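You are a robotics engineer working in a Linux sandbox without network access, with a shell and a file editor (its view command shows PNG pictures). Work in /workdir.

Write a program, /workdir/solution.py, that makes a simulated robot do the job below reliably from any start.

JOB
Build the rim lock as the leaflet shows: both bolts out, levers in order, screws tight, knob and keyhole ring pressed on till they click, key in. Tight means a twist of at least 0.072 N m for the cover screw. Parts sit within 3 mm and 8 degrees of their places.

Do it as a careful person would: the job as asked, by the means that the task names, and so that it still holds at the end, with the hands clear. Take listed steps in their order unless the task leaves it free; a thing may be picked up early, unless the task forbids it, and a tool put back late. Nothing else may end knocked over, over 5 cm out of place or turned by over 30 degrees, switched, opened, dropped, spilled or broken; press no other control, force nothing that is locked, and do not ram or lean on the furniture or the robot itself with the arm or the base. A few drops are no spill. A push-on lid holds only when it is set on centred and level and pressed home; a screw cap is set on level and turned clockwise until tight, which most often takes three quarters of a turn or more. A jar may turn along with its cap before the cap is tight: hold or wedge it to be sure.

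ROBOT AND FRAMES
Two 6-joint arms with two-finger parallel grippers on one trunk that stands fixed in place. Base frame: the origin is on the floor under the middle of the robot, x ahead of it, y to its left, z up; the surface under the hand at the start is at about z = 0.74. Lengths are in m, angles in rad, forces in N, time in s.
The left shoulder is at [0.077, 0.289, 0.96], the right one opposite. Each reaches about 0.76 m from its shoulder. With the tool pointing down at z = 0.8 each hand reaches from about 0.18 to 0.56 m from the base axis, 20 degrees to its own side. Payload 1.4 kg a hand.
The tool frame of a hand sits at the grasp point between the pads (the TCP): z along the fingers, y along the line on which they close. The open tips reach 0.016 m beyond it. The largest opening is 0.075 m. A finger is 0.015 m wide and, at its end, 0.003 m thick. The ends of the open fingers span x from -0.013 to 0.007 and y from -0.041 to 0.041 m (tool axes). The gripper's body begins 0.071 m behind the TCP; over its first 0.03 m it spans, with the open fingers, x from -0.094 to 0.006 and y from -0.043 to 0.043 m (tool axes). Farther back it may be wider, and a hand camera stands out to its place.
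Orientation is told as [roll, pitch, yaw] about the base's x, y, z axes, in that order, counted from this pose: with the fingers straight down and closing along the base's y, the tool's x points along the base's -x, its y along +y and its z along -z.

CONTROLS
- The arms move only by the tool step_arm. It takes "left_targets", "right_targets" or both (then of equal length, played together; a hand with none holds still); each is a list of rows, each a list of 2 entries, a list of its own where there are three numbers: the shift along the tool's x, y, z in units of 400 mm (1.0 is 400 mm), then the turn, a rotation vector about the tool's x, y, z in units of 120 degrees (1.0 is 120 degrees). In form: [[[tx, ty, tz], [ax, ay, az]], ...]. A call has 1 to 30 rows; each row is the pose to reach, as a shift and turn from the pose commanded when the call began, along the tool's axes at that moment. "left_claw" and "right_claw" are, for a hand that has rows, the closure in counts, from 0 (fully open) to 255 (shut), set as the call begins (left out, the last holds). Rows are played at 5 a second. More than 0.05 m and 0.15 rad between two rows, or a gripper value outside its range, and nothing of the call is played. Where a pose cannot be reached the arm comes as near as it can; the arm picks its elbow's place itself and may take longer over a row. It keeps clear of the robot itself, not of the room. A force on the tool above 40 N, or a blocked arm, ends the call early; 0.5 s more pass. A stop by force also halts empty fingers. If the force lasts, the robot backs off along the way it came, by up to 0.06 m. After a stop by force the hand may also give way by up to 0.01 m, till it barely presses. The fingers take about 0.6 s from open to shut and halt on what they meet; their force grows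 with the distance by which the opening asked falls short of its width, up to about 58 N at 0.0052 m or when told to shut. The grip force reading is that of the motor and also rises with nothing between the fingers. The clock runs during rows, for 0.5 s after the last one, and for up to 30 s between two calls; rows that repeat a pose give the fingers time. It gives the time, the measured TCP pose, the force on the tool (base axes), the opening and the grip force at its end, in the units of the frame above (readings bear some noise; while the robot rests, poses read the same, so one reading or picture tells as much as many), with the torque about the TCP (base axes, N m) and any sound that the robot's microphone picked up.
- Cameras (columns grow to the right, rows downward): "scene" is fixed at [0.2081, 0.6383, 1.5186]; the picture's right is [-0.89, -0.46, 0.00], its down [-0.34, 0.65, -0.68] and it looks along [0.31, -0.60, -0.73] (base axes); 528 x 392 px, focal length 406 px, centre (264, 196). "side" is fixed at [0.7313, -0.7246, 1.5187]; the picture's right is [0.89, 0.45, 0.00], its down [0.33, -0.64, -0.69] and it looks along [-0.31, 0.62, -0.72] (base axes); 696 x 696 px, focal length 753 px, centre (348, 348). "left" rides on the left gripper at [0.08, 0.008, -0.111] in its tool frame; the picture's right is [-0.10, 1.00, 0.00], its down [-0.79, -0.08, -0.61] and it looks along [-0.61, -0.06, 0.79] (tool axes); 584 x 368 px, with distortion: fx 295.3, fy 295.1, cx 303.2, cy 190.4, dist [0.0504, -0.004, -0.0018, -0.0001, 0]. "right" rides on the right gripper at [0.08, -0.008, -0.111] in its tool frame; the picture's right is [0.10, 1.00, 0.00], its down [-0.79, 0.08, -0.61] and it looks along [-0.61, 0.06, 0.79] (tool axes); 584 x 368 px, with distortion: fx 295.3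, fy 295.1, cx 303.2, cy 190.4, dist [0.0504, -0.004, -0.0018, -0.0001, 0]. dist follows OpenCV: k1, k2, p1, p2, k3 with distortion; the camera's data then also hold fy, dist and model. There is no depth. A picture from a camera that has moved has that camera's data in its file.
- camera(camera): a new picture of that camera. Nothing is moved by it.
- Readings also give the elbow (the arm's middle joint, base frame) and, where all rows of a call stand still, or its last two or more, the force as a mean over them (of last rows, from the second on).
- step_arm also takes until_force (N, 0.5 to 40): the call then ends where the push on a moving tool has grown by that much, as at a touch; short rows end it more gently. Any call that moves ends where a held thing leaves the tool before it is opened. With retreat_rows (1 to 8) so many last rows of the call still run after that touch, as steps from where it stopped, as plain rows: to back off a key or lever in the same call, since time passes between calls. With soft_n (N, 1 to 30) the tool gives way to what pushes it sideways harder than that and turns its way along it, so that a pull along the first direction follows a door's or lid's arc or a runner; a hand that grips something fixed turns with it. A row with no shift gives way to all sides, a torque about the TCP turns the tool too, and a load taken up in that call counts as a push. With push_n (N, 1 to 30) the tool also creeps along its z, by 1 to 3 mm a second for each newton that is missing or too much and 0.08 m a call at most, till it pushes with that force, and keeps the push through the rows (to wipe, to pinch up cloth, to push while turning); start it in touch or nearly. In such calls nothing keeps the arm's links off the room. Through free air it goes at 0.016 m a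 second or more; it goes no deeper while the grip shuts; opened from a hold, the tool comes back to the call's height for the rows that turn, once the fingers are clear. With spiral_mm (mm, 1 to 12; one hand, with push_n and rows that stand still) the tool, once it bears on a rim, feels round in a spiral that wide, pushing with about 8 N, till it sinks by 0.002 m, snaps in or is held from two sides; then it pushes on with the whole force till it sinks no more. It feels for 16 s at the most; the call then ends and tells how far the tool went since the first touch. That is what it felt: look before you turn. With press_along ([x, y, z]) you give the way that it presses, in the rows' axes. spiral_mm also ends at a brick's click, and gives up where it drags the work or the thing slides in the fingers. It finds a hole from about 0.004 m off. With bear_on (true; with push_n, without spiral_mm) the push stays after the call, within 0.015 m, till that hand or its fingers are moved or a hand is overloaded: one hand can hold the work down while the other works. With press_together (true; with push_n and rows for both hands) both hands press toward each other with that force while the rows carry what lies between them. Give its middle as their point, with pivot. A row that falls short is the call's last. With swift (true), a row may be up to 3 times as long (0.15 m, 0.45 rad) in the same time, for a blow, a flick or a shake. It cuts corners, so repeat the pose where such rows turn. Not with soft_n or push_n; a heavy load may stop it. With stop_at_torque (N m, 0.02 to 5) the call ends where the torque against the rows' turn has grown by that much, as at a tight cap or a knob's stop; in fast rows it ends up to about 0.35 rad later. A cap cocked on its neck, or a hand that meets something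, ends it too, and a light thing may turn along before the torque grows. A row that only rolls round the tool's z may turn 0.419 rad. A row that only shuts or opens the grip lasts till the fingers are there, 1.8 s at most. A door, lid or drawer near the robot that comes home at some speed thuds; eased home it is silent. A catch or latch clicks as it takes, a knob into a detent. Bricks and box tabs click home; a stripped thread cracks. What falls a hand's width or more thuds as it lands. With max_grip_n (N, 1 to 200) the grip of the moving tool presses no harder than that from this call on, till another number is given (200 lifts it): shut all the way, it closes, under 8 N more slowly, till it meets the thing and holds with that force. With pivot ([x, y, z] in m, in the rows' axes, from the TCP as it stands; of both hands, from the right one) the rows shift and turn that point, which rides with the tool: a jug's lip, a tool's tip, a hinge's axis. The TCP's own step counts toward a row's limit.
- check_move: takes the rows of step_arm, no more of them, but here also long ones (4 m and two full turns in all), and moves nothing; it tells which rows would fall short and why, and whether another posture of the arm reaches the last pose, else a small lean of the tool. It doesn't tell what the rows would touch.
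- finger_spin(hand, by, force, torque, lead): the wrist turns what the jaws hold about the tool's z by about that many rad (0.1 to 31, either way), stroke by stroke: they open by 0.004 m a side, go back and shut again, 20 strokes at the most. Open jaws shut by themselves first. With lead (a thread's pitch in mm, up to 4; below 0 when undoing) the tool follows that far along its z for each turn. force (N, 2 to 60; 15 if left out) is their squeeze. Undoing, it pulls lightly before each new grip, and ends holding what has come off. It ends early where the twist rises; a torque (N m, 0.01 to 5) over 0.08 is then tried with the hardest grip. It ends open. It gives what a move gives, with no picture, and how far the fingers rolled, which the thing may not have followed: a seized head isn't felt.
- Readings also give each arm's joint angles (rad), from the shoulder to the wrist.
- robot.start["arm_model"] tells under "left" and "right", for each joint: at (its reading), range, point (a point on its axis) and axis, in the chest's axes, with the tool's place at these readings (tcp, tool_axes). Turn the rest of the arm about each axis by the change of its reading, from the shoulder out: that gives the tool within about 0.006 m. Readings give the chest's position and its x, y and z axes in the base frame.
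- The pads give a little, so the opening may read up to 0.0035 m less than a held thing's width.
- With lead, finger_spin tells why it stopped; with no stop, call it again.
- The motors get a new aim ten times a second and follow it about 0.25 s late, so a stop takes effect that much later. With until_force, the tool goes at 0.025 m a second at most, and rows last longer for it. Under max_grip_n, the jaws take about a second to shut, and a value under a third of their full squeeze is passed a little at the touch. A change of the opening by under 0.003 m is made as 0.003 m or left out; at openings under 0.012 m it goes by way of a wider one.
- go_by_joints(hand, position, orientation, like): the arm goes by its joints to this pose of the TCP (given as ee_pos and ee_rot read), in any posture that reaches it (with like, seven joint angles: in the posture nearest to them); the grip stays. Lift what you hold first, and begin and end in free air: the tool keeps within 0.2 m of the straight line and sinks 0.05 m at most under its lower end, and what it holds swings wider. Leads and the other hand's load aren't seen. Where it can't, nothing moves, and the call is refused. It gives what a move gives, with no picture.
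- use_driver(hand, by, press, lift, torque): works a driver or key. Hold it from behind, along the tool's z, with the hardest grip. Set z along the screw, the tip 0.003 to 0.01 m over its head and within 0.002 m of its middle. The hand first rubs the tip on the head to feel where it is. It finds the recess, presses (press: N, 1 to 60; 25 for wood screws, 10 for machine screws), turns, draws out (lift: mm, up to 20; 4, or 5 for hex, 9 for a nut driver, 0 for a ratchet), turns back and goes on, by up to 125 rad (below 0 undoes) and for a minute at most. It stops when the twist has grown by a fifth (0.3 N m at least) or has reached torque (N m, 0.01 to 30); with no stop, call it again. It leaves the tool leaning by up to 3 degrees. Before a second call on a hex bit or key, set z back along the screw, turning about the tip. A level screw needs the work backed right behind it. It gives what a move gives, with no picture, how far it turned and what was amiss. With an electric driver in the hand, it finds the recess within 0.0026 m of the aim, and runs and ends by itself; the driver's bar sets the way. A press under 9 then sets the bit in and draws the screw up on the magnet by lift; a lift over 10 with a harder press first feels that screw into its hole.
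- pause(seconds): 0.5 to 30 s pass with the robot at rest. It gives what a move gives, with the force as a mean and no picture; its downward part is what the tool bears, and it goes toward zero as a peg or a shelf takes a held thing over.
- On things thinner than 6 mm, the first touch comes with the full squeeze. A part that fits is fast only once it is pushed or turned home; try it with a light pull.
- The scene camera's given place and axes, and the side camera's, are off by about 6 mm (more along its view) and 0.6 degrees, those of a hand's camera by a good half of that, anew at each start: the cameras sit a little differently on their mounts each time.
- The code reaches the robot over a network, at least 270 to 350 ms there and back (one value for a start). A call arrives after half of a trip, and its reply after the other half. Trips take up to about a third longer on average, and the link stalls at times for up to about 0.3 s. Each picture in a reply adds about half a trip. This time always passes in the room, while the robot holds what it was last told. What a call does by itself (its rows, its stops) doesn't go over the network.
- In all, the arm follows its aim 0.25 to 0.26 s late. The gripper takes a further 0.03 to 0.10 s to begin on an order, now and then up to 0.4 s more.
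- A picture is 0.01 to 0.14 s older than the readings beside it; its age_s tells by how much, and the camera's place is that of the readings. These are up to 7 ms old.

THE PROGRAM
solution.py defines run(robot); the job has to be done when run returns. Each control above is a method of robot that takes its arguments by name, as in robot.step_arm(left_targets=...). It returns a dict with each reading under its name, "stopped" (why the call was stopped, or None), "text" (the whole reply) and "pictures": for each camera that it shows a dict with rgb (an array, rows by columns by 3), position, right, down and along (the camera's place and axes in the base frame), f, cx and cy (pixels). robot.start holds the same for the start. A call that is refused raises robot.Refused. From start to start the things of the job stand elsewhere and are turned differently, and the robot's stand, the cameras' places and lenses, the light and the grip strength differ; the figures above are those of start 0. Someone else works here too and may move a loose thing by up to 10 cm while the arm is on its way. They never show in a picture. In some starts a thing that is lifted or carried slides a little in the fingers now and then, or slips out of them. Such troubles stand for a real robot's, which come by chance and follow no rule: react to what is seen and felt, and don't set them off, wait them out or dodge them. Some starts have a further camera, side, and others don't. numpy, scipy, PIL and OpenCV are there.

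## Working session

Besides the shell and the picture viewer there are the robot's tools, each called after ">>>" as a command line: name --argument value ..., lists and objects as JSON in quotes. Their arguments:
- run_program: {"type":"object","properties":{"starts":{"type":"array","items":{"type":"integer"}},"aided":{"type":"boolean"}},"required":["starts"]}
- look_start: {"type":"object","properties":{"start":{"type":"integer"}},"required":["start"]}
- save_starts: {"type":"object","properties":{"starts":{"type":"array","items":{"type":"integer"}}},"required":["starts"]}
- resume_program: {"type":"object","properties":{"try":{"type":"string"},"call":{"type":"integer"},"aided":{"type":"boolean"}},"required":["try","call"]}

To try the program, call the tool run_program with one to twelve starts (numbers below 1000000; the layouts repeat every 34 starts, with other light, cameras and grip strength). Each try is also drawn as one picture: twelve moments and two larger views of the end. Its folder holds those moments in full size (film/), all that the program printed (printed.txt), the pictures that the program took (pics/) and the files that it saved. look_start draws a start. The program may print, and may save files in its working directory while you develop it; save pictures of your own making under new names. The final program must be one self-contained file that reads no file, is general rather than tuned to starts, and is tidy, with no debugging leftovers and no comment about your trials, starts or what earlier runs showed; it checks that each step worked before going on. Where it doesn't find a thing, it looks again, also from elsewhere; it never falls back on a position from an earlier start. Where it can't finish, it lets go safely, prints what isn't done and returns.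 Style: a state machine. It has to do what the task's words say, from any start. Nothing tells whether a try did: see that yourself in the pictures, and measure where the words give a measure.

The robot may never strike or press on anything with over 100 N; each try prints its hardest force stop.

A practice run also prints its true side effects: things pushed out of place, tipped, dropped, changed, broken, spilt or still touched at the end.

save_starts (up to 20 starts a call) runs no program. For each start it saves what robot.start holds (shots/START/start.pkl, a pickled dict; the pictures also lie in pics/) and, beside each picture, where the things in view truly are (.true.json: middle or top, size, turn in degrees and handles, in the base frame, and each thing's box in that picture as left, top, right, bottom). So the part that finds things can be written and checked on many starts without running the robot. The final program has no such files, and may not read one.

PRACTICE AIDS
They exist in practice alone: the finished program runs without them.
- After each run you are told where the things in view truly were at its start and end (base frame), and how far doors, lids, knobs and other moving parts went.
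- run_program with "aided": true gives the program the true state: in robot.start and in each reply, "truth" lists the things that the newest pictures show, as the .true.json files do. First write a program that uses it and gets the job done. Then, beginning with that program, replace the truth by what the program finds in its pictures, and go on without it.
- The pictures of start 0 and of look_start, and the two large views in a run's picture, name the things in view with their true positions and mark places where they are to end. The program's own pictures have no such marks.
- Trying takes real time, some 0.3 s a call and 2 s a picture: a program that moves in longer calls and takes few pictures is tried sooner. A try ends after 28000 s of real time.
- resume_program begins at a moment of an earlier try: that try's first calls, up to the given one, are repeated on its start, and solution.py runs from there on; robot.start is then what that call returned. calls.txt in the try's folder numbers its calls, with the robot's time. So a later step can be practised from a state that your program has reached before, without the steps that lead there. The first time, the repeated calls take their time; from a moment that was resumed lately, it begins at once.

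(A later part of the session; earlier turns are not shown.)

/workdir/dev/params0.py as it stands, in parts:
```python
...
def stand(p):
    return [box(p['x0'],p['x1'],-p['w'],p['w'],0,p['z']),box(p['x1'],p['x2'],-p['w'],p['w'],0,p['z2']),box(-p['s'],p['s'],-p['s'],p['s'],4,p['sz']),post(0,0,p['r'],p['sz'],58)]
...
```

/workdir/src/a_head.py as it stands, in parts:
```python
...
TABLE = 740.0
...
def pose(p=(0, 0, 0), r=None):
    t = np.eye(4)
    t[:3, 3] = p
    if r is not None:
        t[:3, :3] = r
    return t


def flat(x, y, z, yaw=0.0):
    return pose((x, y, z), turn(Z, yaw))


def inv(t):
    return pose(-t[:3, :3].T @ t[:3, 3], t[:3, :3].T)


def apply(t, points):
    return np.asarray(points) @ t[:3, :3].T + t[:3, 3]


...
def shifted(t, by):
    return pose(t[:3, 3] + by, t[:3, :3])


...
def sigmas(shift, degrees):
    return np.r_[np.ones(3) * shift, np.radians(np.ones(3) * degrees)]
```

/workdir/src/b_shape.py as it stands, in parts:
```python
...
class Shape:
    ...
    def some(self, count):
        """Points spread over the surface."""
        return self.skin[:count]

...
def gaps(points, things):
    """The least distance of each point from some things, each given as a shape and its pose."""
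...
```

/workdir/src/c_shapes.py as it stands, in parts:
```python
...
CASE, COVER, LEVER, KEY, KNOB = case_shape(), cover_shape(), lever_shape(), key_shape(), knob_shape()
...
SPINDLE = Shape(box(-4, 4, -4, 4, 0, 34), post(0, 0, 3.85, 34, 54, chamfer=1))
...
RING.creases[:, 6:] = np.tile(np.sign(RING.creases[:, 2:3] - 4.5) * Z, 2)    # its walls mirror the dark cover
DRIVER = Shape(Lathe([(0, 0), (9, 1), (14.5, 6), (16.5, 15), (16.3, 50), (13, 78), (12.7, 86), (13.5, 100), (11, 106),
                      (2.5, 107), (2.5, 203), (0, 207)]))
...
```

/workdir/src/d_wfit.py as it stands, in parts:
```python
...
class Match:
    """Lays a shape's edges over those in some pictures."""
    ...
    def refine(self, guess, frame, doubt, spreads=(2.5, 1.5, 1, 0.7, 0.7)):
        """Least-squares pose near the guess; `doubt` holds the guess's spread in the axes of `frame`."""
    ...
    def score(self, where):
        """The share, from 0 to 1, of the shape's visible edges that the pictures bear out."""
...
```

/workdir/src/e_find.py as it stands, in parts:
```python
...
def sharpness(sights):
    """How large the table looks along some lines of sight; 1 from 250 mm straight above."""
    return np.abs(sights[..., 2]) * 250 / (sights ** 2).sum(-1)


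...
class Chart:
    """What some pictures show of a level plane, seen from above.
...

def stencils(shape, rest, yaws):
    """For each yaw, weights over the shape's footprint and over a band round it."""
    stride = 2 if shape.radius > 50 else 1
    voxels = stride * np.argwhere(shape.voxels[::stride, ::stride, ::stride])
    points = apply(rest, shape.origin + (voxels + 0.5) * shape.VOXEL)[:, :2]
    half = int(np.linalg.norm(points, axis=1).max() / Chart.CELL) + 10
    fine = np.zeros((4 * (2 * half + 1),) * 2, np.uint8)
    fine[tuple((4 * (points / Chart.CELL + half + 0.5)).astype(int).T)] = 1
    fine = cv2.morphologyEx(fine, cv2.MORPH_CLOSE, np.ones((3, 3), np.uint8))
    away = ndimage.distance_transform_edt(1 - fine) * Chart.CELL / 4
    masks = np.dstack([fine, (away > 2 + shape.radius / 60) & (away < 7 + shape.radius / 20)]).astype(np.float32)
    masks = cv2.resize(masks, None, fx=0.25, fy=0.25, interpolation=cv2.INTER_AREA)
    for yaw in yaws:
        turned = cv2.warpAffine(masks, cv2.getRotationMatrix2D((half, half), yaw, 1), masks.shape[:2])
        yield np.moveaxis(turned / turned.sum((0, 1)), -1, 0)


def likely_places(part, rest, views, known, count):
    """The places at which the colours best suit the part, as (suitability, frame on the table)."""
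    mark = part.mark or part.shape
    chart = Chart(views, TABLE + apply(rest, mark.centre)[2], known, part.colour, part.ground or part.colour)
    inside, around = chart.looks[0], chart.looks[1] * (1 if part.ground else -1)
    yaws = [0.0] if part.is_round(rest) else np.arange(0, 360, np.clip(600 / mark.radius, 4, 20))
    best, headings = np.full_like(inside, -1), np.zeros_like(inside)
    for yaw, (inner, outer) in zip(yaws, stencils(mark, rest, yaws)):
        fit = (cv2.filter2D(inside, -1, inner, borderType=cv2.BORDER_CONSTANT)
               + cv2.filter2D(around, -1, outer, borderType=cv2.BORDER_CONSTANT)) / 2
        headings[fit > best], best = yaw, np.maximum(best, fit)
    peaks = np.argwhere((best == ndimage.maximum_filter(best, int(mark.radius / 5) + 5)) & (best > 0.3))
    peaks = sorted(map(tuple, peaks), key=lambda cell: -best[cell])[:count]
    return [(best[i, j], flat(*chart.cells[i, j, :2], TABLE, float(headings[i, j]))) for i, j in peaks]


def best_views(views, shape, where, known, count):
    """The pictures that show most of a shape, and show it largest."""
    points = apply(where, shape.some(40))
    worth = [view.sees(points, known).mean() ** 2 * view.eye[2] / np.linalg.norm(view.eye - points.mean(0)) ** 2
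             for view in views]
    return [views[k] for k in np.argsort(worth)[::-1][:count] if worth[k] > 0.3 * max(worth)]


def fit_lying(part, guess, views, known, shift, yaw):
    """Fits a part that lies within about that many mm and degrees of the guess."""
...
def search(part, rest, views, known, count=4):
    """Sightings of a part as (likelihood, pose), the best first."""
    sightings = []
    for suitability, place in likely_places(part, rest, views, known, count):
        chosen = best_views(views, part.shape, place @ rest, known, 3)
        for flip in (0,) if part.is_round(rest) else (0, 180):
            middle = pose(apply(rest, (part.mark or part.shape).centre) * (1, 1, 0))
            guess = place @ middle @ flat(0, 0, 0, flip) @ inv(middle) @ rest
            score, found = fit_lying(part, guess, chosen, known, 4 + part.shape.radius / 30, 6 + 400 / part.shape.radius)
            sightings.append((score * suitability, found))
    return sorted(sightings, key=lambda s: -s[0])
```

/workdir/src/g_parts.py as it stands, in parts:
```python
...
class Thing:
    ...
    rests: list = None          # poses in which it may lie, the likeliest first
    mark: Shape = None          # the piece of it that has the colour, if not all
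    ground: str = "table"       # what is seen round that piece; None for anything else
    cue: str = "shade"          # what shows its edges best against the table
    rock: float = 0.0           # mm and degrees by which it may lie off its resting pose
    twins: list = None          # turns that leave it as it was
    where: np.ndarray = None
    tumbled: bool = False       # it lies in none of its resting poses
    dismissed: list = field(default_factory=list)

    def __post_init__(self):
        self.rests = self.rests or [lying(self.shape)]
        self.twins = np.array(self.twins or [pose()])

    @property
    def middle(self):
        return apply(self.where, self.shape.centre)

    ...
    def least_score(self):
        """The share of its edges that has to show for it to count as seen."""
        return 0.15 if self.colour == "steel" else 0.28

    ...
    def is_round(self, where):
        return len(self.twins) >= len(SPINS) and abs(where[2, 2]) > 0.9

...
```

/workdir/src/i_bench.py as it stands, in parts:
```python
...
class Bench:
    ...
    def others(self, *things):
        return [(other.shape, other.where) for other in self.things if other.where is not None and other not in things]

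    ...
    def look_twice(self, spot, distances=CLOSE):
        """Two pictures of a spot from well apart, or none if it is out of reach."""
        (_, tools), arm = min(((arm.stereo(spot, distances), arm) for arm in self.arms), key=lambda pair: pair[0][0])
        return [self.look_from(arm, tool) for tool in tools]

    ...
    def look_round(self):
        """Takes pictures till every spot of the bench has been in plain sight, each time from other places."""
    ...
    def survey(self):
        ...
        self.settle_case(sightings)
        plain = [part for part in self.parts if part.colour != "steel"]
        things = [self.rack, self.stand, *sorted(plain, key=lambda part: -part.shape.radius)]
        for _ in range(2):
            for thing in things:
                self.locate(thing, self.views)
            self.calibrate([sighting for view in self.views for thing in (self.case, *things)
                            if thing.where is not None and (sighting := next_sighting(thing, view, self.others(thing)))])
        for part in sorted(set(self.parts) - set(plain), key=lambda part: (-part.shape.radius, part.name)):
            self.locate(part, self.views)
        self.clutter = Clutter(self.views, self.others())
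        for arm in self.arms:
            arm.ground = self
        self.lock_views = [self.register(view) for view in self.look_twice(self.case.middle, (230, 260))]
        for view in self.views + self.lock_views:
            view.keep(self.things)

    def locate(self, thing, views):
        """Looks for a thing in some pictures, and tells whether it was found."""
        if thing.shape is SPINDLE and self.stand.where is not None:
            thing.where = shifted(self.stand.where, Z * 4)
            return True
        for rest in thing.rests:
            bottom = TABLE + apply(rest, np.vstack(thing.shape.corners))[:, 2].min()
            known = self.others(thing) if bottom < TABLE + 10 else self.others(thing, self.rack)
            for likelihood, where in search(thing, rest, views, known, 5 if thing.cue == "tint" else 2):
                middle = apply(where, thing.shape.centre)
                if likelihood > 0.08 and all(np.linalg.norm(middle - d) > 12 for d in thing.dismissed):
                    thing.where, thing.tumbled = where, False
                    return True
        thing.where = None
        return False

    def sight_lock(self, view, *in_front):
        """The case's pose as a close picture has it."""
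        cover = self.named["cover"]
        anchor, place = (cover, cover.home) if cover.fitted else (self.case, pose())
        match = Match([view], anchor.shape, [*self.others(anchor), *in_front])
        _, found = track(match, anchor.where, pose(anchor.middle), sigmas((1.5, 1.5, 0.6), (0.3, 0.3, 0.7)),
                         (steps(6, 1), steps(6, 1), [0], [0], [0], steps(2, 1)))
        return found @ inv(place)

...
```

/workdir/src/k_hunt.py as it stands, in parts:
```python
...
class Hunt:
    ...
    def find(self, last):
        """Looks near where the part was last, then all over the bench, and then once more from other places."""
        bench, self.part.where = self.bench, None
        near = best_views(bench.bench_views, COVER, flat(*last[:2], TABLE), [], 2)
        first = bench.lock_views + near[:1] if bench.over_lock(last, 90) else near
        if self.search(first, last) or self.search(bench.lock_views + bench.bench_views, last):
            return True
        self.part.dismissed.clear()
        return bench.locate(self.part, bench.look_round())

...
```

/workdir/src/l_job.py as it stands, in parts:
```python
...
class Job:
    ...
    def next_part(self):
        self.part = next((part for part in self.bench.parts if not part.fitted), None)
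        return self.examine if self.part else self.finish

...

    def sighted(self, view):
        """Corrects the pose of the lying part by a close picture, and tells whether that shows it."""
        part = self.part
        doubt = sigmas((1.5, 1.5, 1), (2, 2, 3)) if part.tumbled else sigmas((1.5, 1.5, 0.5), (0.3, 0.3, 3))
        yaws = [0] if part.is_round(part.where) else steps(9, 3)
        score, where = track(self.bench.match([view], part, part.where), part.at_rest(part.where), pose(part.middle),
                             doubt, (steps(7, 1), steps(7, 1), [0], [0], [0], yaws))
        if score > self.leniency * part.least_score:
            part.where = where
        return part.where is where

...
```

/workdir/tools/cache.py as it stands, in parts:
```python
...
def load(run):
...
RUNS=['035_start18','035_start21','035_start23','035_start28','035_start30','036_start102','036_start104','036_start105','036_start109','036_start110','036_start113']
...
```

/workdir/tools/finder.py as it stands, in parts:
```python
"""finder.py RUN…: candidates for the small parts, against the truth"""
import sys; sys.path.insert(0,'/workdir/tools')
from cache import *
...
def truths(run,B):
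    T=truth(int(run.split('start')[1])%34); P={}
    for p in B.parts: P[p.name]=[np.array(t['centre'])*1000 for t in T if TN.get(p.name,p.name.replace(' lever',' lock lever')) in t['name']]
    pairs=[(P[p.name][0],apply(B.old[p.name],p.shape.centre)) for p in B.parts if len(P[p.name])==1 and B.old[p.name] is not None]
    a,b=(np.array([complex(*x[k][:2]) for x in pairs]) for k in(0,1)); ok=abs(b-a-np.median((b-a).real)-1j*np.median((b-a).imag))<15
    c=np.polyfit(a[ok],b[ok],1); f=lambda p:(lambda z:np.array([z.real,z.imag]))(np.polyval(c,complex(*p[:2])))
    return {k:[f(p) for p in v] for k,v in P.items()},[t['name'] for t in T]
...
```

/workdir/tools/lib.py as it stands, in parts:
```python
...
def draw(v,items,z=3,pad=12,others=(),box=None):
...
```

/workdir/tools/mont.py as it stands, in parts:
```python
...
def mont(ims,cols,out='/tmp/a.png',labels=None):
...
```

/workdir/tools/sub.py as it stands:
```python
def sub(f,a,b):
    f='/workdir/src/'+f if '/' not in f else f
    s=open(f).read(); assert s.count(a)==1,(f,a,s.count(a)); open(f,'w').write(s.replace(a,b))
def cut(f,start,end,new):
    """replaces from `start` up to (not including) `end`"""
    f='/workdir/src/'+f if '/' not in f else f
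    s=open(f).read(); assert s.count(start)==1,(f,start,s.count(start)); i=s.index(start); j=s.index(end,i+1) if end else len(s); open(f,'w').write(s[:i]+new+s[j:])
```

View /tmp/a.png

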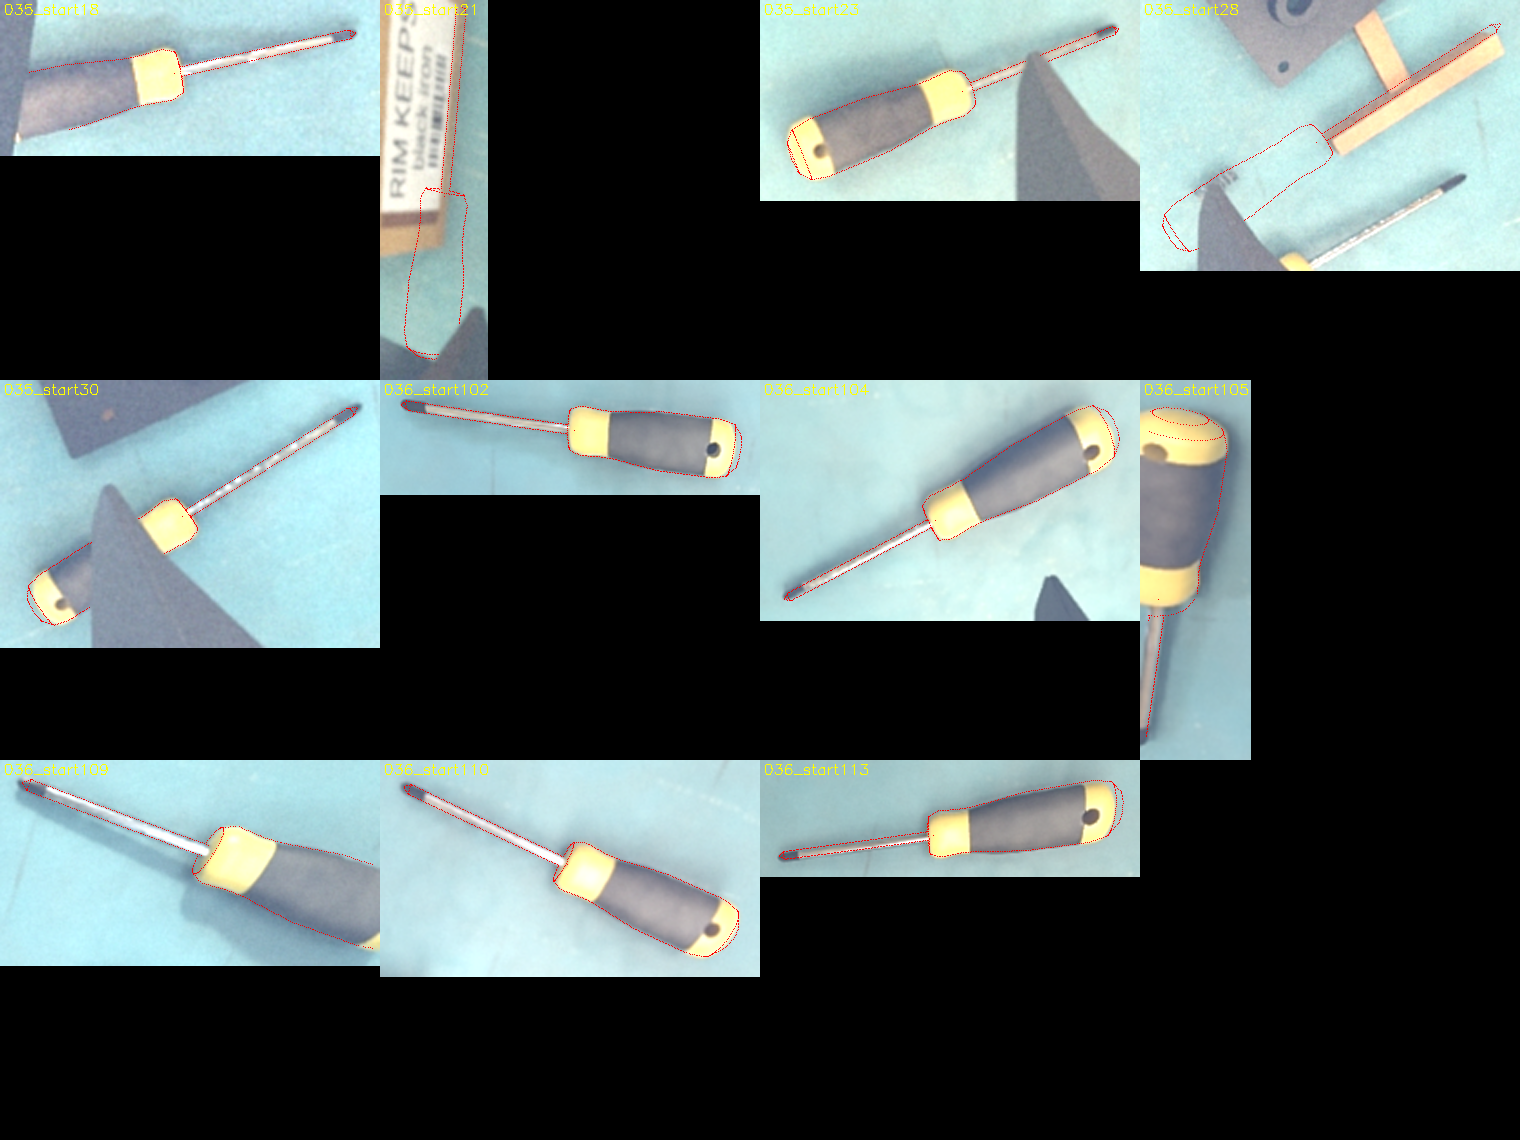

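```bash
cd /workdir && python3 - <<'EOF'
import sys; sys.path.insert(0,'/workdir/tools')
from sub import *
sub('c_shapes.py',"""[(0, 0), (9, 1), (14.5, 6), (16.5, 15),""","""[(0, 3), (9, 4), (14.5, 8), (16.5, 16),""")
EOF
cat > /tmp/d.py <<'EOF'
import sys; sys.path.insert(0,'/workdir/tools')
from finder import *
for run in RUNS[int(sys.argv[1])::2]:
    B=load(run); P,_=truths(run,B); t0=time.time(); out=[run]
    todo=[B.driver]+[B.named[n] for n in('latch','deadbolt','knob','rose','follower','keyhole ring','key','spring','first screw','second screw')]
    for t in todo: t.where=None
    for t in todo:
        rest=t.rests[0]; known=B.others(t); rows=[]
        for suit,place in likely_places(t,rest,B.views,known,6):
            chosen=best_views(B.views,t.shape,place@rest,known,3); fits=[]
            for flip in (0,) if t.is_round(rest) else (0,180):
                m=pose(apply(rest,t.shape.centre)*(1,1,0)); fits.append(fit_lying(t,place@m@flat(0,0,0,flip)@inv(m)@rest,chosen,known,4+t.shape.radius/30,6+400/t.shape.radius))
            s,w=max(fits,key=lambda f:f[0]); c=apply(w,t.shape.centre); ok=any(np.linalg.norm(c[:2]-p)<8 for p in P.get(t.name,[])); rows.append((s*suit,s,suit,ok,c,w))
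        rows.sort(key=lambda r:-r[0]); good=[r for r in rows if r[3]]
        if good: t.where=good[0][5]
        elif rows and not P.get(t.name) and rows[0][0]>.22: t.where=rows[0][5]
        out.append('  %-8s'%t.name[:8]+' '.join(('*' if r[3] else ' ')+'%.2f/%.2f'%r[1:3]+('' if r[3] else '(%d,%d)'%tuple(r[4][:2])) for r in rows[:3])+(' MISSED' if P.get(t.name) and not good else ''))
    print('\n'.join(out),'%.0fs'%(time.time()-t0),flush=True)
EOF
export OMP_NUM_THREADS=1; (timeout 550 python3 /tmp/d.py 0 > /tmp/d0.txt &) ; timeout 550 python3 /tmp/d.py 1 > /tmp/d1.txt; sleep 25; cat /tmp/d0.txt /tmp/d1.txt
```

```text
035_start18
  screwdri 0.55/0.79(532,-615)  0.28/0.68(435,-634)  0.29/0.52(683,-111)
  latch   *0.63/0.71  0.38/0.35(721,-298)  0.37/0.36(746,-454)
  deadbolt*0.61/0.69  0.35/0.32(717,-225)  0.31/0.33(726,-282)
  knob    *0.44/0.80
  rose    *0.67/0.80
  follower*0.63/0.55  0.24/0.43(633,-456)  0.19/0.31(382,-441)
  keyhole  0.82/0.64(386,-432)
  key     *0.52/0.70  0.26/0.30(682,97)  0.20/0.33(669,36)
  spring  *0.28/0.72  0.24/0.36(686,-117)  0.22/0.34(512,-348)
  first sc*0.30/0.53 *0.19/0.42  0.13/0.53(796,289)
  second s*0.19/0.42  0.13/0.53(796,289)  0.16/0.35(552,492) 19s
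035_start23
  screwdri 0.56/0.90(665,-422)  0.21/0.78(566,-411)  0.25/0.53(722,-276)
  latch   *0.61/0.66  0.31/0.51(528,-300)  0.32/0.49(576,-306)
  deadbolt*0.65/0.64  0.32/0.51(541,-307)  0.31/0.51(562,-309)
  knob    *0.51/0.86
  rose    *0.65/0.67
  follower*0.58/0.71  0.28/0.49(524,-301)  0.24/0.54(575,-306)
  keyhole  0.74/0.69(609,-9)
  key     *0.32/0.30
  spring  *0.20/0.58  0.19/0.40(405,479)  0.20/0.31(566,-160)
  first sc*0.34/0.62 *0.35/0.53  0.14/0.54(774,465)
  second s*0.35/0.53  0.14/0.54(774,465)  0.10/0.48(385,476) 14s
035_start30
  screwdri 0.52/0.61(563,-472)  0.24/0.56(484,-203)  0.23/0.59(408,-43)
  latch   *0.59/0.63  0.36/0.34(763,-163)  0.35/0.33(773,114)
  deadbolt*0.65/0.74  0.34/0.32(773,-22)  0.33/0.32(765,-183)
  knob    *0.55/0.87
  rose     0.25/0.32(479,-324) MISSED
  follower*0.67/0.57  0.23/0.30(459,315)  0.21/0.30(475,-325)
  keyhole  0.74/0.79(478,-317)
  key     *0.38/0.62  0.17/0.33(545,-262)
  spring  *0.31/0.78  0.23/0.37(537,-269)  0.20/0.39(162,-603)
  first sc*0.19/0.48 *0.21/0.39  0.13/0.45(531,-267)
  second s*0.21/0.39  0.13/0.45(531,-267)  0.09/0.51(775,426) 14s
036_start104
  screwdri 0.58/0.91(451,-460)  0.32/0.58(171,-523)  0.24/0.77(359,-494)
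  latch   *0.73/0.70  0.35/0.40(671,-285)  0.41/0.34(649,-75)
  deadbolt*0.65/0.77  0.30/0.34(754,67)  0.33/0.31(659,-137)
  knob    *0.46/0.69
  rose    *0.50/0.74
  follower*0.70/0.59  0.32/0.33(685,-345)  0.29/0.35(672,-332)
  keyhole  0.65/0.62(243,-207)
  key     *0.41/0.50  0.18/0.31(181,-597)  0.14/0.31(170,304)
  spring  *0.21/0.52  0.27/0.36(176,-483)  0.22/0.40(170,-633)
  first sc*0.30/0.59 *0.24/0.41  0.09/0.50(670,415)
  second s*0.24/0.41  0.21/0.37(159,-638)  0.09/0.50(670,415) 17s
036_start109
  screwdri 0.55/0.84(469,-548)  0.51/0.54(620,21)  0.22/0.65(342,222)
  latch   *0.65/0.70  0.42/0.34(636,-264)  0.29/0.41(328,176)
  deadbolt*0.67/0.74  0.29/0.39(465,-321)  0.29/0.31(637,-170)
  knob    *0.45/0.81
  rose    *0.61/0.65
  follower*0.67/0.54  0.27/0.31(780,475)  0.22/0.35(465,-317)
  keyhole  0.64/0.59(300,-343)
  key     *0.43/0.60  0.18/0.33(162,125)  0.17/0.33(162,-622)
  spring   0.22/0.45(159,-644)  0.21/0.44(153,393)  0.20/0.43(154,-27) MISSED
  first sc*0.36/0.69 *0.33/0.61  0.19/0.46(311,-96)
  second s*0.33/0.61  0.19/0.46(311,-96)  0.14/0.45(162,307) 17s
036_start113
  screwdri 0.52/0.64(577,-547)  0.38/0.53(677,109)  0.34/0.51(711,-303)
  latch   *0.66/0.73  0.41/0.36(692,-32)  0.40/0.36(707,-239)
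  deadbolt*0.53/0.64  0.36/0.33(700,-82)  0.37/0.31(705,-161)
  knob    *0.48/0.61
  rose    *0.58/0.80
  follower*0.54/0.61
  keyhole  0.80/0.45(464,-432)
  key     *0.54/0.64  0.21/0.30(542,-275)
  spring  *0.31/0.61  0.28/0.36(274,550)  0.17/0.36(485,549)
  first sc*0.30/0.67 *0.28/0.61  0.12/0.58(736,346)
  second s*0.28/0.61  0.12/0.58(736,346)  0.19/0.38(268,546) 15s
035_start21
  screwdri 0.39/0.52(787,382)  0.30/0.54(173,252)  0.28/0.53(654,-37)
  latch   *0.53/0.75  0.45/0.38(667,-380)  0.42/0.37(668,-249)
  deadbolt*0.53/0.70  0.34/0.31(807,338)  0.30/0.32(804,363)
  knob    *0.53/0.79
  rose    *0.59/0.77  0.28/0.32(448,-470)
  follower*0.52/0.62  0.25/0.35(312,-633)  0.24/0.33(808,419)
  keyhole *0.69/0.73
  key     *0.50/0.81  0.19/0.37(183,242)  0.17/0.38(182,347)
  spring  *0.24/0.61  0.26/0.40(172,213)  0.23/0.44(180,344)
  first sc*0.32/0.52  0.25/0.63(492,261)  0.15/0.49(357,482)
  second s 0.25/0.63(492,261)  0.15/0.49(357,482)  0.12/0.50(182,323) MISSED 14s
035_start28
  screwdri 0.29/0.55(575,-438)  0.22/0.65(351,254)  0.25/0.57(666,-422)
  latch   *0.56/0.72  0.40/0.36(776,-4)  0.30/0.44(648,-436)
  deadbolt*0.69/0.70  0.22/0.58(615,-444)  0.21/0.58(638,-439)
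  knob    *0.41/0.85
  rose     0.22/0.32(366,-167) MISSED
  follower*0.66/0.60  0.25/0.44(599,-441)  0.28/0.40(760,-330)
  keyhole  0.74/0.76(371,-165)
  key     *0.44/0.77  0.28/0.45(594,-513)
  spring  *0.22/0.59  0.21/0.56(617,-507)  0.20/0.44(640,597)
  first sc*0.31/0.71  0.29/0.63(621,-510)  0.25/0.62(579,-519)
  second s 0.29/0.63(621,-510)  0.25/0.62(579,-519)  0.20/0.62(569,-521) 15s
036_start102
  screwdri 0.69/0.93(567,-568)  0.26/0.77(471,-573)  0.32/0.54(714,-448)
  latch   *0.70/0.67  0.44/0.38(722,-371)  0.28/0.46(635,-107)
  deadbolt*0.60/0.68  0.33/0.38(531,-473)  0.34/0.38(548,-469)
  knob    *0.36/0.85
  rose    *0.70/0.86  0.26/0.31(321,-362)
  follower*0.68/0.56  0.28/0.48(511,-482)  0.28/0.38(562,-471)
  keyhole  0.77/0.74(321,-362)
  key     *0.51/0.74  0.36/0.32(509,315)
  spring  *0.23/0.63  0.23/0.38(579,546)  0.22/0.38(357,548)
  first sc*0.38/0.53 *0.23/0.61  0.12/0.56(740,351)
  second s*0.23/0.61  0.12/0.56(740,351)  0.15/0.44(749,204) 18s
036_start105
  screwdri 0.56/0.73(386,-577)  0.28/0.54(788,417)  0.21/0.66(304,-364)
  latch   *0.65/0.76  0.49/0.40(660,-322)  0.40/0.39(658,-248)
  deadbolt*0.71/0.72  0.22/0.58(521,-440)  0.22/0.59(494,-441)
  knob    *0.54/0.71
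  rose    *0.72/0.77
  follower*0.68/0.55  0.29/0.44(482,-436)  0.29/0.45(533,-437)
  keyhole  0.76/0.67(547,-170)
  key     *0.56/0.65  0.23/0.32(179,100)  0.19/0.33(179,122)
  spring   0.28/0.46(176,94) *0.21/0.50  0.19/0.46(808,-655)
  first sc*0.33/0.66  0.31/0.47(464,-318) *0.26/0.50
  second s 0.31/0.47(464,-318) *0.26/0.50  0.18/0.47(179,86) 17s
036_start110
  screwdri 0.51/0.89(494,-406)  0.18/0.77(394,-398)  0.21/0.56(274,219)
  latch   *0.61/0.67  0.37/0.37(727,-147)  0.38/0.34(725,-71)
  deadbolt*0.58/0.75  0.24/0.44(543,-132)  0.24/0.45(563,-133)
  knob    *0.43/0.72
  rose    *0.63/0.80
  follower*0.54/0.72  0.35/0.31(378,-105)  0.24/0.42(524,-127)
  keyhole  0.75/0.71(365,-145)
  key     *0.40/0.69
  spring  *0.38/0.68  0.26/0.37(170,-604)  0.13/0.60(482,-585)
  first sc*0.29/0.60 *0.28/0.63  0.13/0.50(525,532)
  second s*0.28/0.63  0.13/0.50(525,532)  0.12/0.53(732,514) 16s
```

```bash
cd /workdir && cat > /tmp/e5.py <<'EOF'
import sys; sys.path.insert(0,'/workdir/tools')
from sub import *
f='e_find.py'
sub(f,"""def stencils(shape, rest, yaws):""",'''def table_top(looks):
    """Marks the cells of a chart that lie within the table's edges, given how much each looks like the table."""
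    plain, patch = (looks > 0.5).astype(np.uint8), np.ones((11, 11), np.uint8)
    plain = cv2.morphologyEx(plain, cv2.MORPH_OPEN, patch, borderValue=0)
    return plain.any() and cv2.fillConvexPoly(plain, cv2.convexHull(cv2.findNonZero(plain)), 1) > 0


def stencils(shape, rest, yaws):''')
sub(f,"""    peaks = np.argwhere((best == ndimage.maximum_filter(best, int(mark.radius / 5) + 5)) & (best > 0.3))""",
"""    if part.ground == "table":
        best *= table_top(around)
    peaks = np.argwhere((best == ndimage.maximum_filter(best, int(mark.radius / 5) + 5)) & (best > 0.22))""")
f='g_parts.py'
sub(f,"""0.15 if self.colour == "steel" else 0.28""","""{"steel": 0.15, "brass": 0.35, "any": 0.45}.get(self.colour, 0.28)""")
sub(f,"""    dismissed: list = field(default_factory=list)
""","")
f='i_bench.py'
sub(f,"""        for part in sorted(set(self.parts) - set(plain), key=lambda part: (-part.shape.radius, part.name)):
            self.locate(part, self.views)
""","""        self.locate(self.driver, self.views)
        self.named["spindle"].where = None if self.stand.where is None else shifted(self.stand.where, Z * 4)
        for name in ("key", "spring", "first screw", "second screw"):
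            self.identify(self.named[name], self.views)
""")
cut(f,"""        if thing.shape is SPINDLE and self.stand""","""    def sight_lock(""",'''        for rest in thing.rests:
            bottom = TABLE + apply(rest, np.vstack(thing.shape.corners))[:, 2].min()
            known = self.others(thing) if bottom < TABLE + 10 else self.others(thing, self.rack)
            for likelihood, where in search(thing, rest, views, known, 6 if thing.cue == "tint" else 3):
                if likelihood > thing.least_score / 2:
                    thing.where, thing.tumbled = where, False
                    return True
        thing.where = None
        return False

    def identify(self, part, views):
        """Locates a part with close looks at its likeliest places, since from afar a scratch or a glint may pass for it."""
        spots = []
        while self.locate(part, views) and len(spots) < 6 and all(np.linalg.norm(part.middle - spot) > 12 for spot in spots):
            spots.append(part.middle)
            views += self.look_twice(part.middle)
        return part.where is not None

''')
f='k_hunt.py'
sub(f,"""        self.part.dismissed.clear()
        return bench.locate(self.part, bench.look_round())""","""        return bench.identify(self.part, bench.look_round())""")
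f='l_job.py'
cut(f,"""        return self.examine if self.part else self.finish""","""    def sighted(self, view):""","""        return self.finish if not self.part else self.find if self.part.where is None else self.choose

""")
EOF
python3 /tmp/e5.py; cat > /tmp/d.py <<'EOF'
import sys; sys.path.insert(0,'/workdir/tools')
from finder import *
for run in RUNS[int(sys.argv[1])::2]:
    B=load(run); P,_=truths(run,B); t0=time.time(); out=[run]
    todo=[B.named[n] for n in('key','spring','first screw','second screw')]
    for t in todo: t.where=None
    for t in B.things[1:]:
        if t.colour in('brass','any'): t.where=None
    for t in sorted([t for t in B.things[1:] if t.colour!='steel'],key=lambda t:-t.shape.radius*(t is not B.driver)):
        known=B.others(t) if t.shape is not LEVER else B.others(t,B.rack); S=search(t,t.rests[0],B.views,known,3); out[0]+=' %s %.2f'%(t.name[:4],S[0][0] if S else 0); B.locate(t,B.views)
    for t in todo:
        rest=t.rests[0]; known=B.others(t); rows=[]
        for suit,place in likely_places(t,rest,B.views,known,6):
            chosen=best_views(B.views,t.shape,place@rest,known,3); fits=[]
            for flip in (0,) if t.is_round(rest) else (0,180):
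                m=pose(apply(rest,t.shape.centre)*(1,1,0)); fits.append(fit_lying(t,place@m@flat(0,0,0,flip)@inv(m)@rest,chosen,known,4+t.shape.radius/30,6+400/t.shape.radius))
            s,w=max(fits,key=lambda f:f[0]); c=apply(w,t.shape.centre); ok=any(np.linalg.norm(c[:2]-p)<8 for p in P.get(t.name,[]))
            each=np.mean([(M:=Match([v],t.shape,known,t.cue)).score(M.refine(w,pose(c),sigmas((1.5,1.5,.3),(.3,.3,2)))) for v in chosen])
            rows.append((s*suit,s,each,suit,ok,c,w))
        rows.sort(key=lambda r:-r[0]); good=[r for r in rows if r[4]]
        if good: t.where=good[0][6]
        out.append('  %-8s'%t.name[:8]+' '.join(('*' if r[4] else ' ')+'%.2f,%.2f/%.2f'%r[1:4]+('' if r[4] else '(%d,%d)'%tuple(r[5][:2])) for r in rows[:4])+(' MISSED' if P.get(t.name) and not good else ''))
    print('\n'.join(out),'%.0fs'%(time.time()-t0),flush=True)
EOF
export OMP_NUM_THREADS=1; (timeout 550 python3 /tmp/d.py 0 > /tmp/d0.txt &) ; timeout 550 python3 /tmp/d.py 1 > /tmp/d1.txt; sleep 45; cat /tmp/d0.txt /tmp/d1.txt
```

```text
035_start18 leve 0.42 cove 0.33 spin 0.42 latc 0.44 dead 0.42 knob 0.35 red  0.46 yell 0.52 gree 0.35 blue 0.38 whit 0.51 rose 0.54 foll 0.35 keyh 0.52 scre 0.44
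  key     *0.52,0.51/0.70  0.26,0.25/0.30(682,97)  0.20,0.20/0.33(669,36)  0.20,0.22/0.31(644,56)
  spring  *0.28,0.29/0.72  0.24,0.24/0.36(686,-117)  0.23,0.21/0.31(577,-354)  0.11,0.11/0.32(802,286)
  first sc*0.30,0.30/0.53 *0.19,0.19/0.42  0.13,0.12/0.53(796,289)  0.12,0.12/0.37(680,-115)
  second s*0.35,0.35/0.34 *0.19,0.19/0.42  0.13,0.12/0.53(796,289)  0.12,0.12/0.37(680,-115) 61s
035_start23 leve 0.46 cove 0.42 spin 0.57 latc 0.40 dead 0.42 knob 0.44 red  0.34 yell 0.32 gree 0.46 blue 0.34 whit 0.48 rose 0.43 foll 0.41 keyh 0.51 scre 0.51
  key     *0.32,0.43/0.30
  spring  *0.20,0.22/0.58  0.19,0.19/0.40(405,479)  0.20,0.21/0.33(566,-161)  0.14,0.14/0.30(644,406)
  first sc*0.34,0.36/0.62 *0.35,0.33/0.53  0.14,0.14/0.54(774,465)  0.10,0.09/0.48(385,476)
  second s*0.35,0.33/0.53  0.14,0.14/0.54(774,465)  0.10,0.09/0.48(385,476)  0.10,0.10/0.45(569,479) 52s
035_start30 leve 0.40 cove 0.40 spin 0.47 latc 0.37 dead 0.48 knob 0.48 red  0.43 yell 0.47 gree 0.38 blue 0.37 whit 0.47 rose 0.08 foll 0.38 keyh 0.58 scre 0.31
  key     *0.38,0.40/0.62  0.21,0.21/0.30(384,305)  0.25,0.28/0.25(270,125)  0.16,0.18/0.34(545,-262)
  spring  *0.31,0.30/0.78  0.22,0.21/0.45(537,-269)  0.20,0.20/0.39(162,-603)  0.13,0.18/0.31(270,-28)
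  first sc*0.19,0.19/0.48 *0.21,0.21/0.39  0.13,0.13/0.45(531,-267)  0.09,0.09/0.51(775,426)
  second s*0.21,0.21/0.39  0.13,0.13/0.45(531,-267)  0.09,0.09/0.51(775,426)  0.12,0.12/0.37(163,-613) 58s
036_start104 leve 0.45 cove 0.38 spin 0.47 latc 0.51 dead 0.50 knob 0.32 red  0.52 yell 0.45 gree 0.39 blue 0.36 whit 0.52 rose 0.37 foll 0.41 keyh 0.40 scre 0.53
  key     *0.41,0.50/0.50  0.18,0.19/0.24(432,216)  0.15,0.15/0.22(438,180)  0.07,0.09/0.23(268,-113)
  spring  *0.21,0.21/0.52  0.13,0.14/0.33(579,181)  0.13,0.12/0.28(531,-422)  0.07,0.08/0.40(294,425)
  first sc*0.30,0.33/0.59 *0.24,0.23/0.41  0.09,0.09/0.50(670,415)  0.09,0.09/0.45(470,428)
  second s*0.29,0.22/0.36 *0.24,0.23/0.41  0.09,0.09/0.50(670,415)  0.09,0.09/0.45(470,428) 65s
036_start109 leve 0.40 cove 0.37 spin 0.49 latc 0.46 dead 0.49 knob 0.36 red  0.53 yell 0.45 gree 0.42 blue 0.42 whit 0.39 rose 0.40 foll 0.36 keyh 0.37 scre 0.47
  key     *0.43,0.49/0.60  0.21,0.27/0.25(527,-103)  0.18,0.19/0.24(550,-46)  0.13,0.13/0.23(510,-54)
  spring  *0.24,0.24/0.34  0.13,0.16/0.40(224,178)  0.15,0.16/0.31(221,98)  0.11,0.09/0.33(808,-383)
  first sc*0.36,0.38/0.69 *0.33,0.31/0.61  0.11,0.10/0.42(715,48)  0.08,0.10/0.47(668,362)
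  second s*0.33,0.31/0.61  0.11,0.10/0.42(715,48)  0.08,0.10/0.47(668,362)  0.08,0.09/0.45(466,378) 66s
035_start21 leve 0.36 cove 0.46 spin 0.45 latc 0.40 dead 0.37 knob 0.42 red  0.28 yell 0.46 gree 0.36 blue 0.28 whit 0.52 rose 0.45 foll 0.32 keyh 0.50 scre 0.20
  key     *0.50,0.49/0.81  0.20,0.20/0.33(653,108)  0.16,0.16/0.32(639,101)  0.13,0.12/0.31(605,117)
  spring  *0.24,0.26/0.61  0.10,0.11/0.33(495,324)  0.08,0.07/0.42(375,-479)  0.07,0.07/0.40(376,-511)
  first sc*0.32,0.29/0.52  0.25,0.28/0.63(492,261)  0.15,0.14/0.49(357,482)  0.09,0.08/0.50(694,306)
  second s 0.25,0.28/0.63(492,261)  0.15,0.14/0.49(357,482)  0.09,0.08/0.50(694,306)  0.09,0.09/0.50(490,321) MISSED 49s
035_start28 leve 0.40 cove 0.37 spin 0.46 latc 0.40 dead 0.48 knob 0.35 red  0.47 yell 0.41 gree 0.37 blue 0.41 whit 0.38 rose 0.16 foll 0.39 keyh 0.56 scre 0.16
  key     *0.44,0.47/0.77  0.28,0.32/0.45(594,-513)  0.21,0.21/0.29(391,167)  0.23,0.25/0.25(275,-89)
  spring  *0.22,0.22/0.59  0.21,0.20/0.56(617,-507)  0.15,0.14/0.57(597,-511)  0.19,0.19/0.39(640,-41)
  first sc*0.31,0.30/0.71  0.29,0.28/0.63(621,-510)  0.25,0.21/0.62(579,-519)  0.20,0.17/0.62(569,-521)
  second s 0.29,0.28/0.63(621,-510)  0.25,0.21/0.62(579,-519)  0.20,0.17/0.62(569,-521)  0.18,0.18/0.60(599,-514) 57s
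036_start102 leve 0.50 cove 0.47 spin 0.52 latc 0.47 dead 0.41 knob 0.31 red  0.46 yell 0.42 gree 0.47 blue 0.33 whit 0.45 rose 0.61 foll 0.38 keyh 0.57 scre 0.64
  key     *0.51,0.53/0.74  0.36,0.34/0.32(509,315)  0.24,0.25/0.23(353,-353)  0.20,0.21/0.27(534,305)
  spring  *0.23,0.25/0.63  0.24,0.30/0.31(737,-37)  0.13,0.14/0.36(773,32)  0.10,0.10/0.33(741,349)
  first sc*0.38,0.35/0.53 *0.23,0.25/0.61  0.12,0.12/0.56(740,351)  0.15,0.15/0.44(749,204)
  second s*0.23,0.25/0.61  0.12,0.12/0.56(740,351)  0.15,0.15/0.44(749,204)  0.12,0.12/0.44(784,35) 64s
036_start105 leve 0.43 cove 0.46 spin 0.51 latc 0.50 dead 0.51 knob 0.38 red  0.32 yell 0.50 gree 0.42 blue 0.37 whit 0.44 rose 0.56 foll 0.37 keyh 0.51 scre 0.41
  key     *0.56,0.57/0.65  0.23,0.25/0.29(567,-130)  0.20,0.22/0.28(551,-70)  0.19,0.24/0.26(546,-126)
  spring  *0.21,0.24/0.50  0.16,0.15/0.31(655,180)  0.09,0.09/0.44(813,-649)  0.08,0.08/0.40(246,-171)
  first sc*0.33,0.32/0.66 *0.26,0.27/0.50  0.28,0.24/0.46(465,-318)  0.11,0.10/0.50(690,357)
  second s*0.26,0.27/0.50  0.28,0.24/0.46(465,-318)  0.16,0.14/0.38(802,-654)  0.11,0.10/0.50(690,357) 67s
036_start110 leve 0.38 cove 0.35 spin 0.45 latc 0.41 dead 0.43 knob 0.31 red  0.46 yell 0.42 gree 0.43 blue 0.27 whit 0.51 rose 0.50 foll 0.38 keyh 0.54 scre 0.45
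  key     *0.40,0.48/0.69  0.21,0.21/0.29(392,318)  0.14,0.14/0.28(409,305)  0.10,0.11/0.22(608,-30)
  spring  *0.38,0.38/0.68  0.13,0.13/0.60(482,-585)  0.11,0.08/0.47(454,-628)  0.12,0.08/0.40(498,-625)
  first sc*0.29,0.32/0.60 *0.28,0.30/0.63  0.13,0.12/0.50(525,532)  0.12,0.12/0.53(732,514)
  second s*0.28,0.30/0.63  0.13,0.12/0.50(525,532)  0.12,0.12/0.53(732,514)  0.12,0.11/0.42(468,-578) 68s
```

```bash
cd /workdir && python3 - <<'EOF'
import sys; sys.path.insert(0,'/workdir/tools')
from sub import *
sub('e_find.py',"""            sightings.append((score * suitability, found))""","""            if (gaps(apply(found, part.shape.some(100)), known) < 0.5).mean() < 0.15:
                sightings.append((score * suitability, found))""")
EOF
cat > /tmp/d.py <<'EOF'
import sys; sys.path.insert(0,'/workdir/tools')
from finder import *
ims=[];L=[]
for run,name,xy in (('035_start30','rose',None),('035_start28','rose',None),('036_start105','first screw',(465,-318))):
    B=load(run); P,_=truths(run,B); t=B.named[name]; t.where=None; xy=xy or P[name][0]; w=flat(*xy,TABLE)@t.rests[0]
    V=best_views(B.views,t.shape,w,B.others(),3)
    for v in V: ims.append(draw(v,[(t.shape,w)],300,25)); L.append(run[4:]+' %.2f'%sharpness(w[:3,3]-v.eye))
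    c=Chart(B.views,TABLE+4,B.others(),t.colour,'table'); i,j=((np.array(xy)-c.low)/2).astype(int); i=max(i,30)
    for k in(0,1): ims.append(cv2.resize(np.dstack([(127.5+127.5*c.looks[k][i-30:i+30,j-30:j+30])[::-1,::-1].astype(np.uint8)]*3),None,fx=5,fy=5)); L.append('chart')
mont(ims,5,labels=L)
EOF
export OMP_NUM_THREADS=1; rm -f /tmp/a.png; timeout 550 python3 /tmp/d.py
```

```text
(no output)
```

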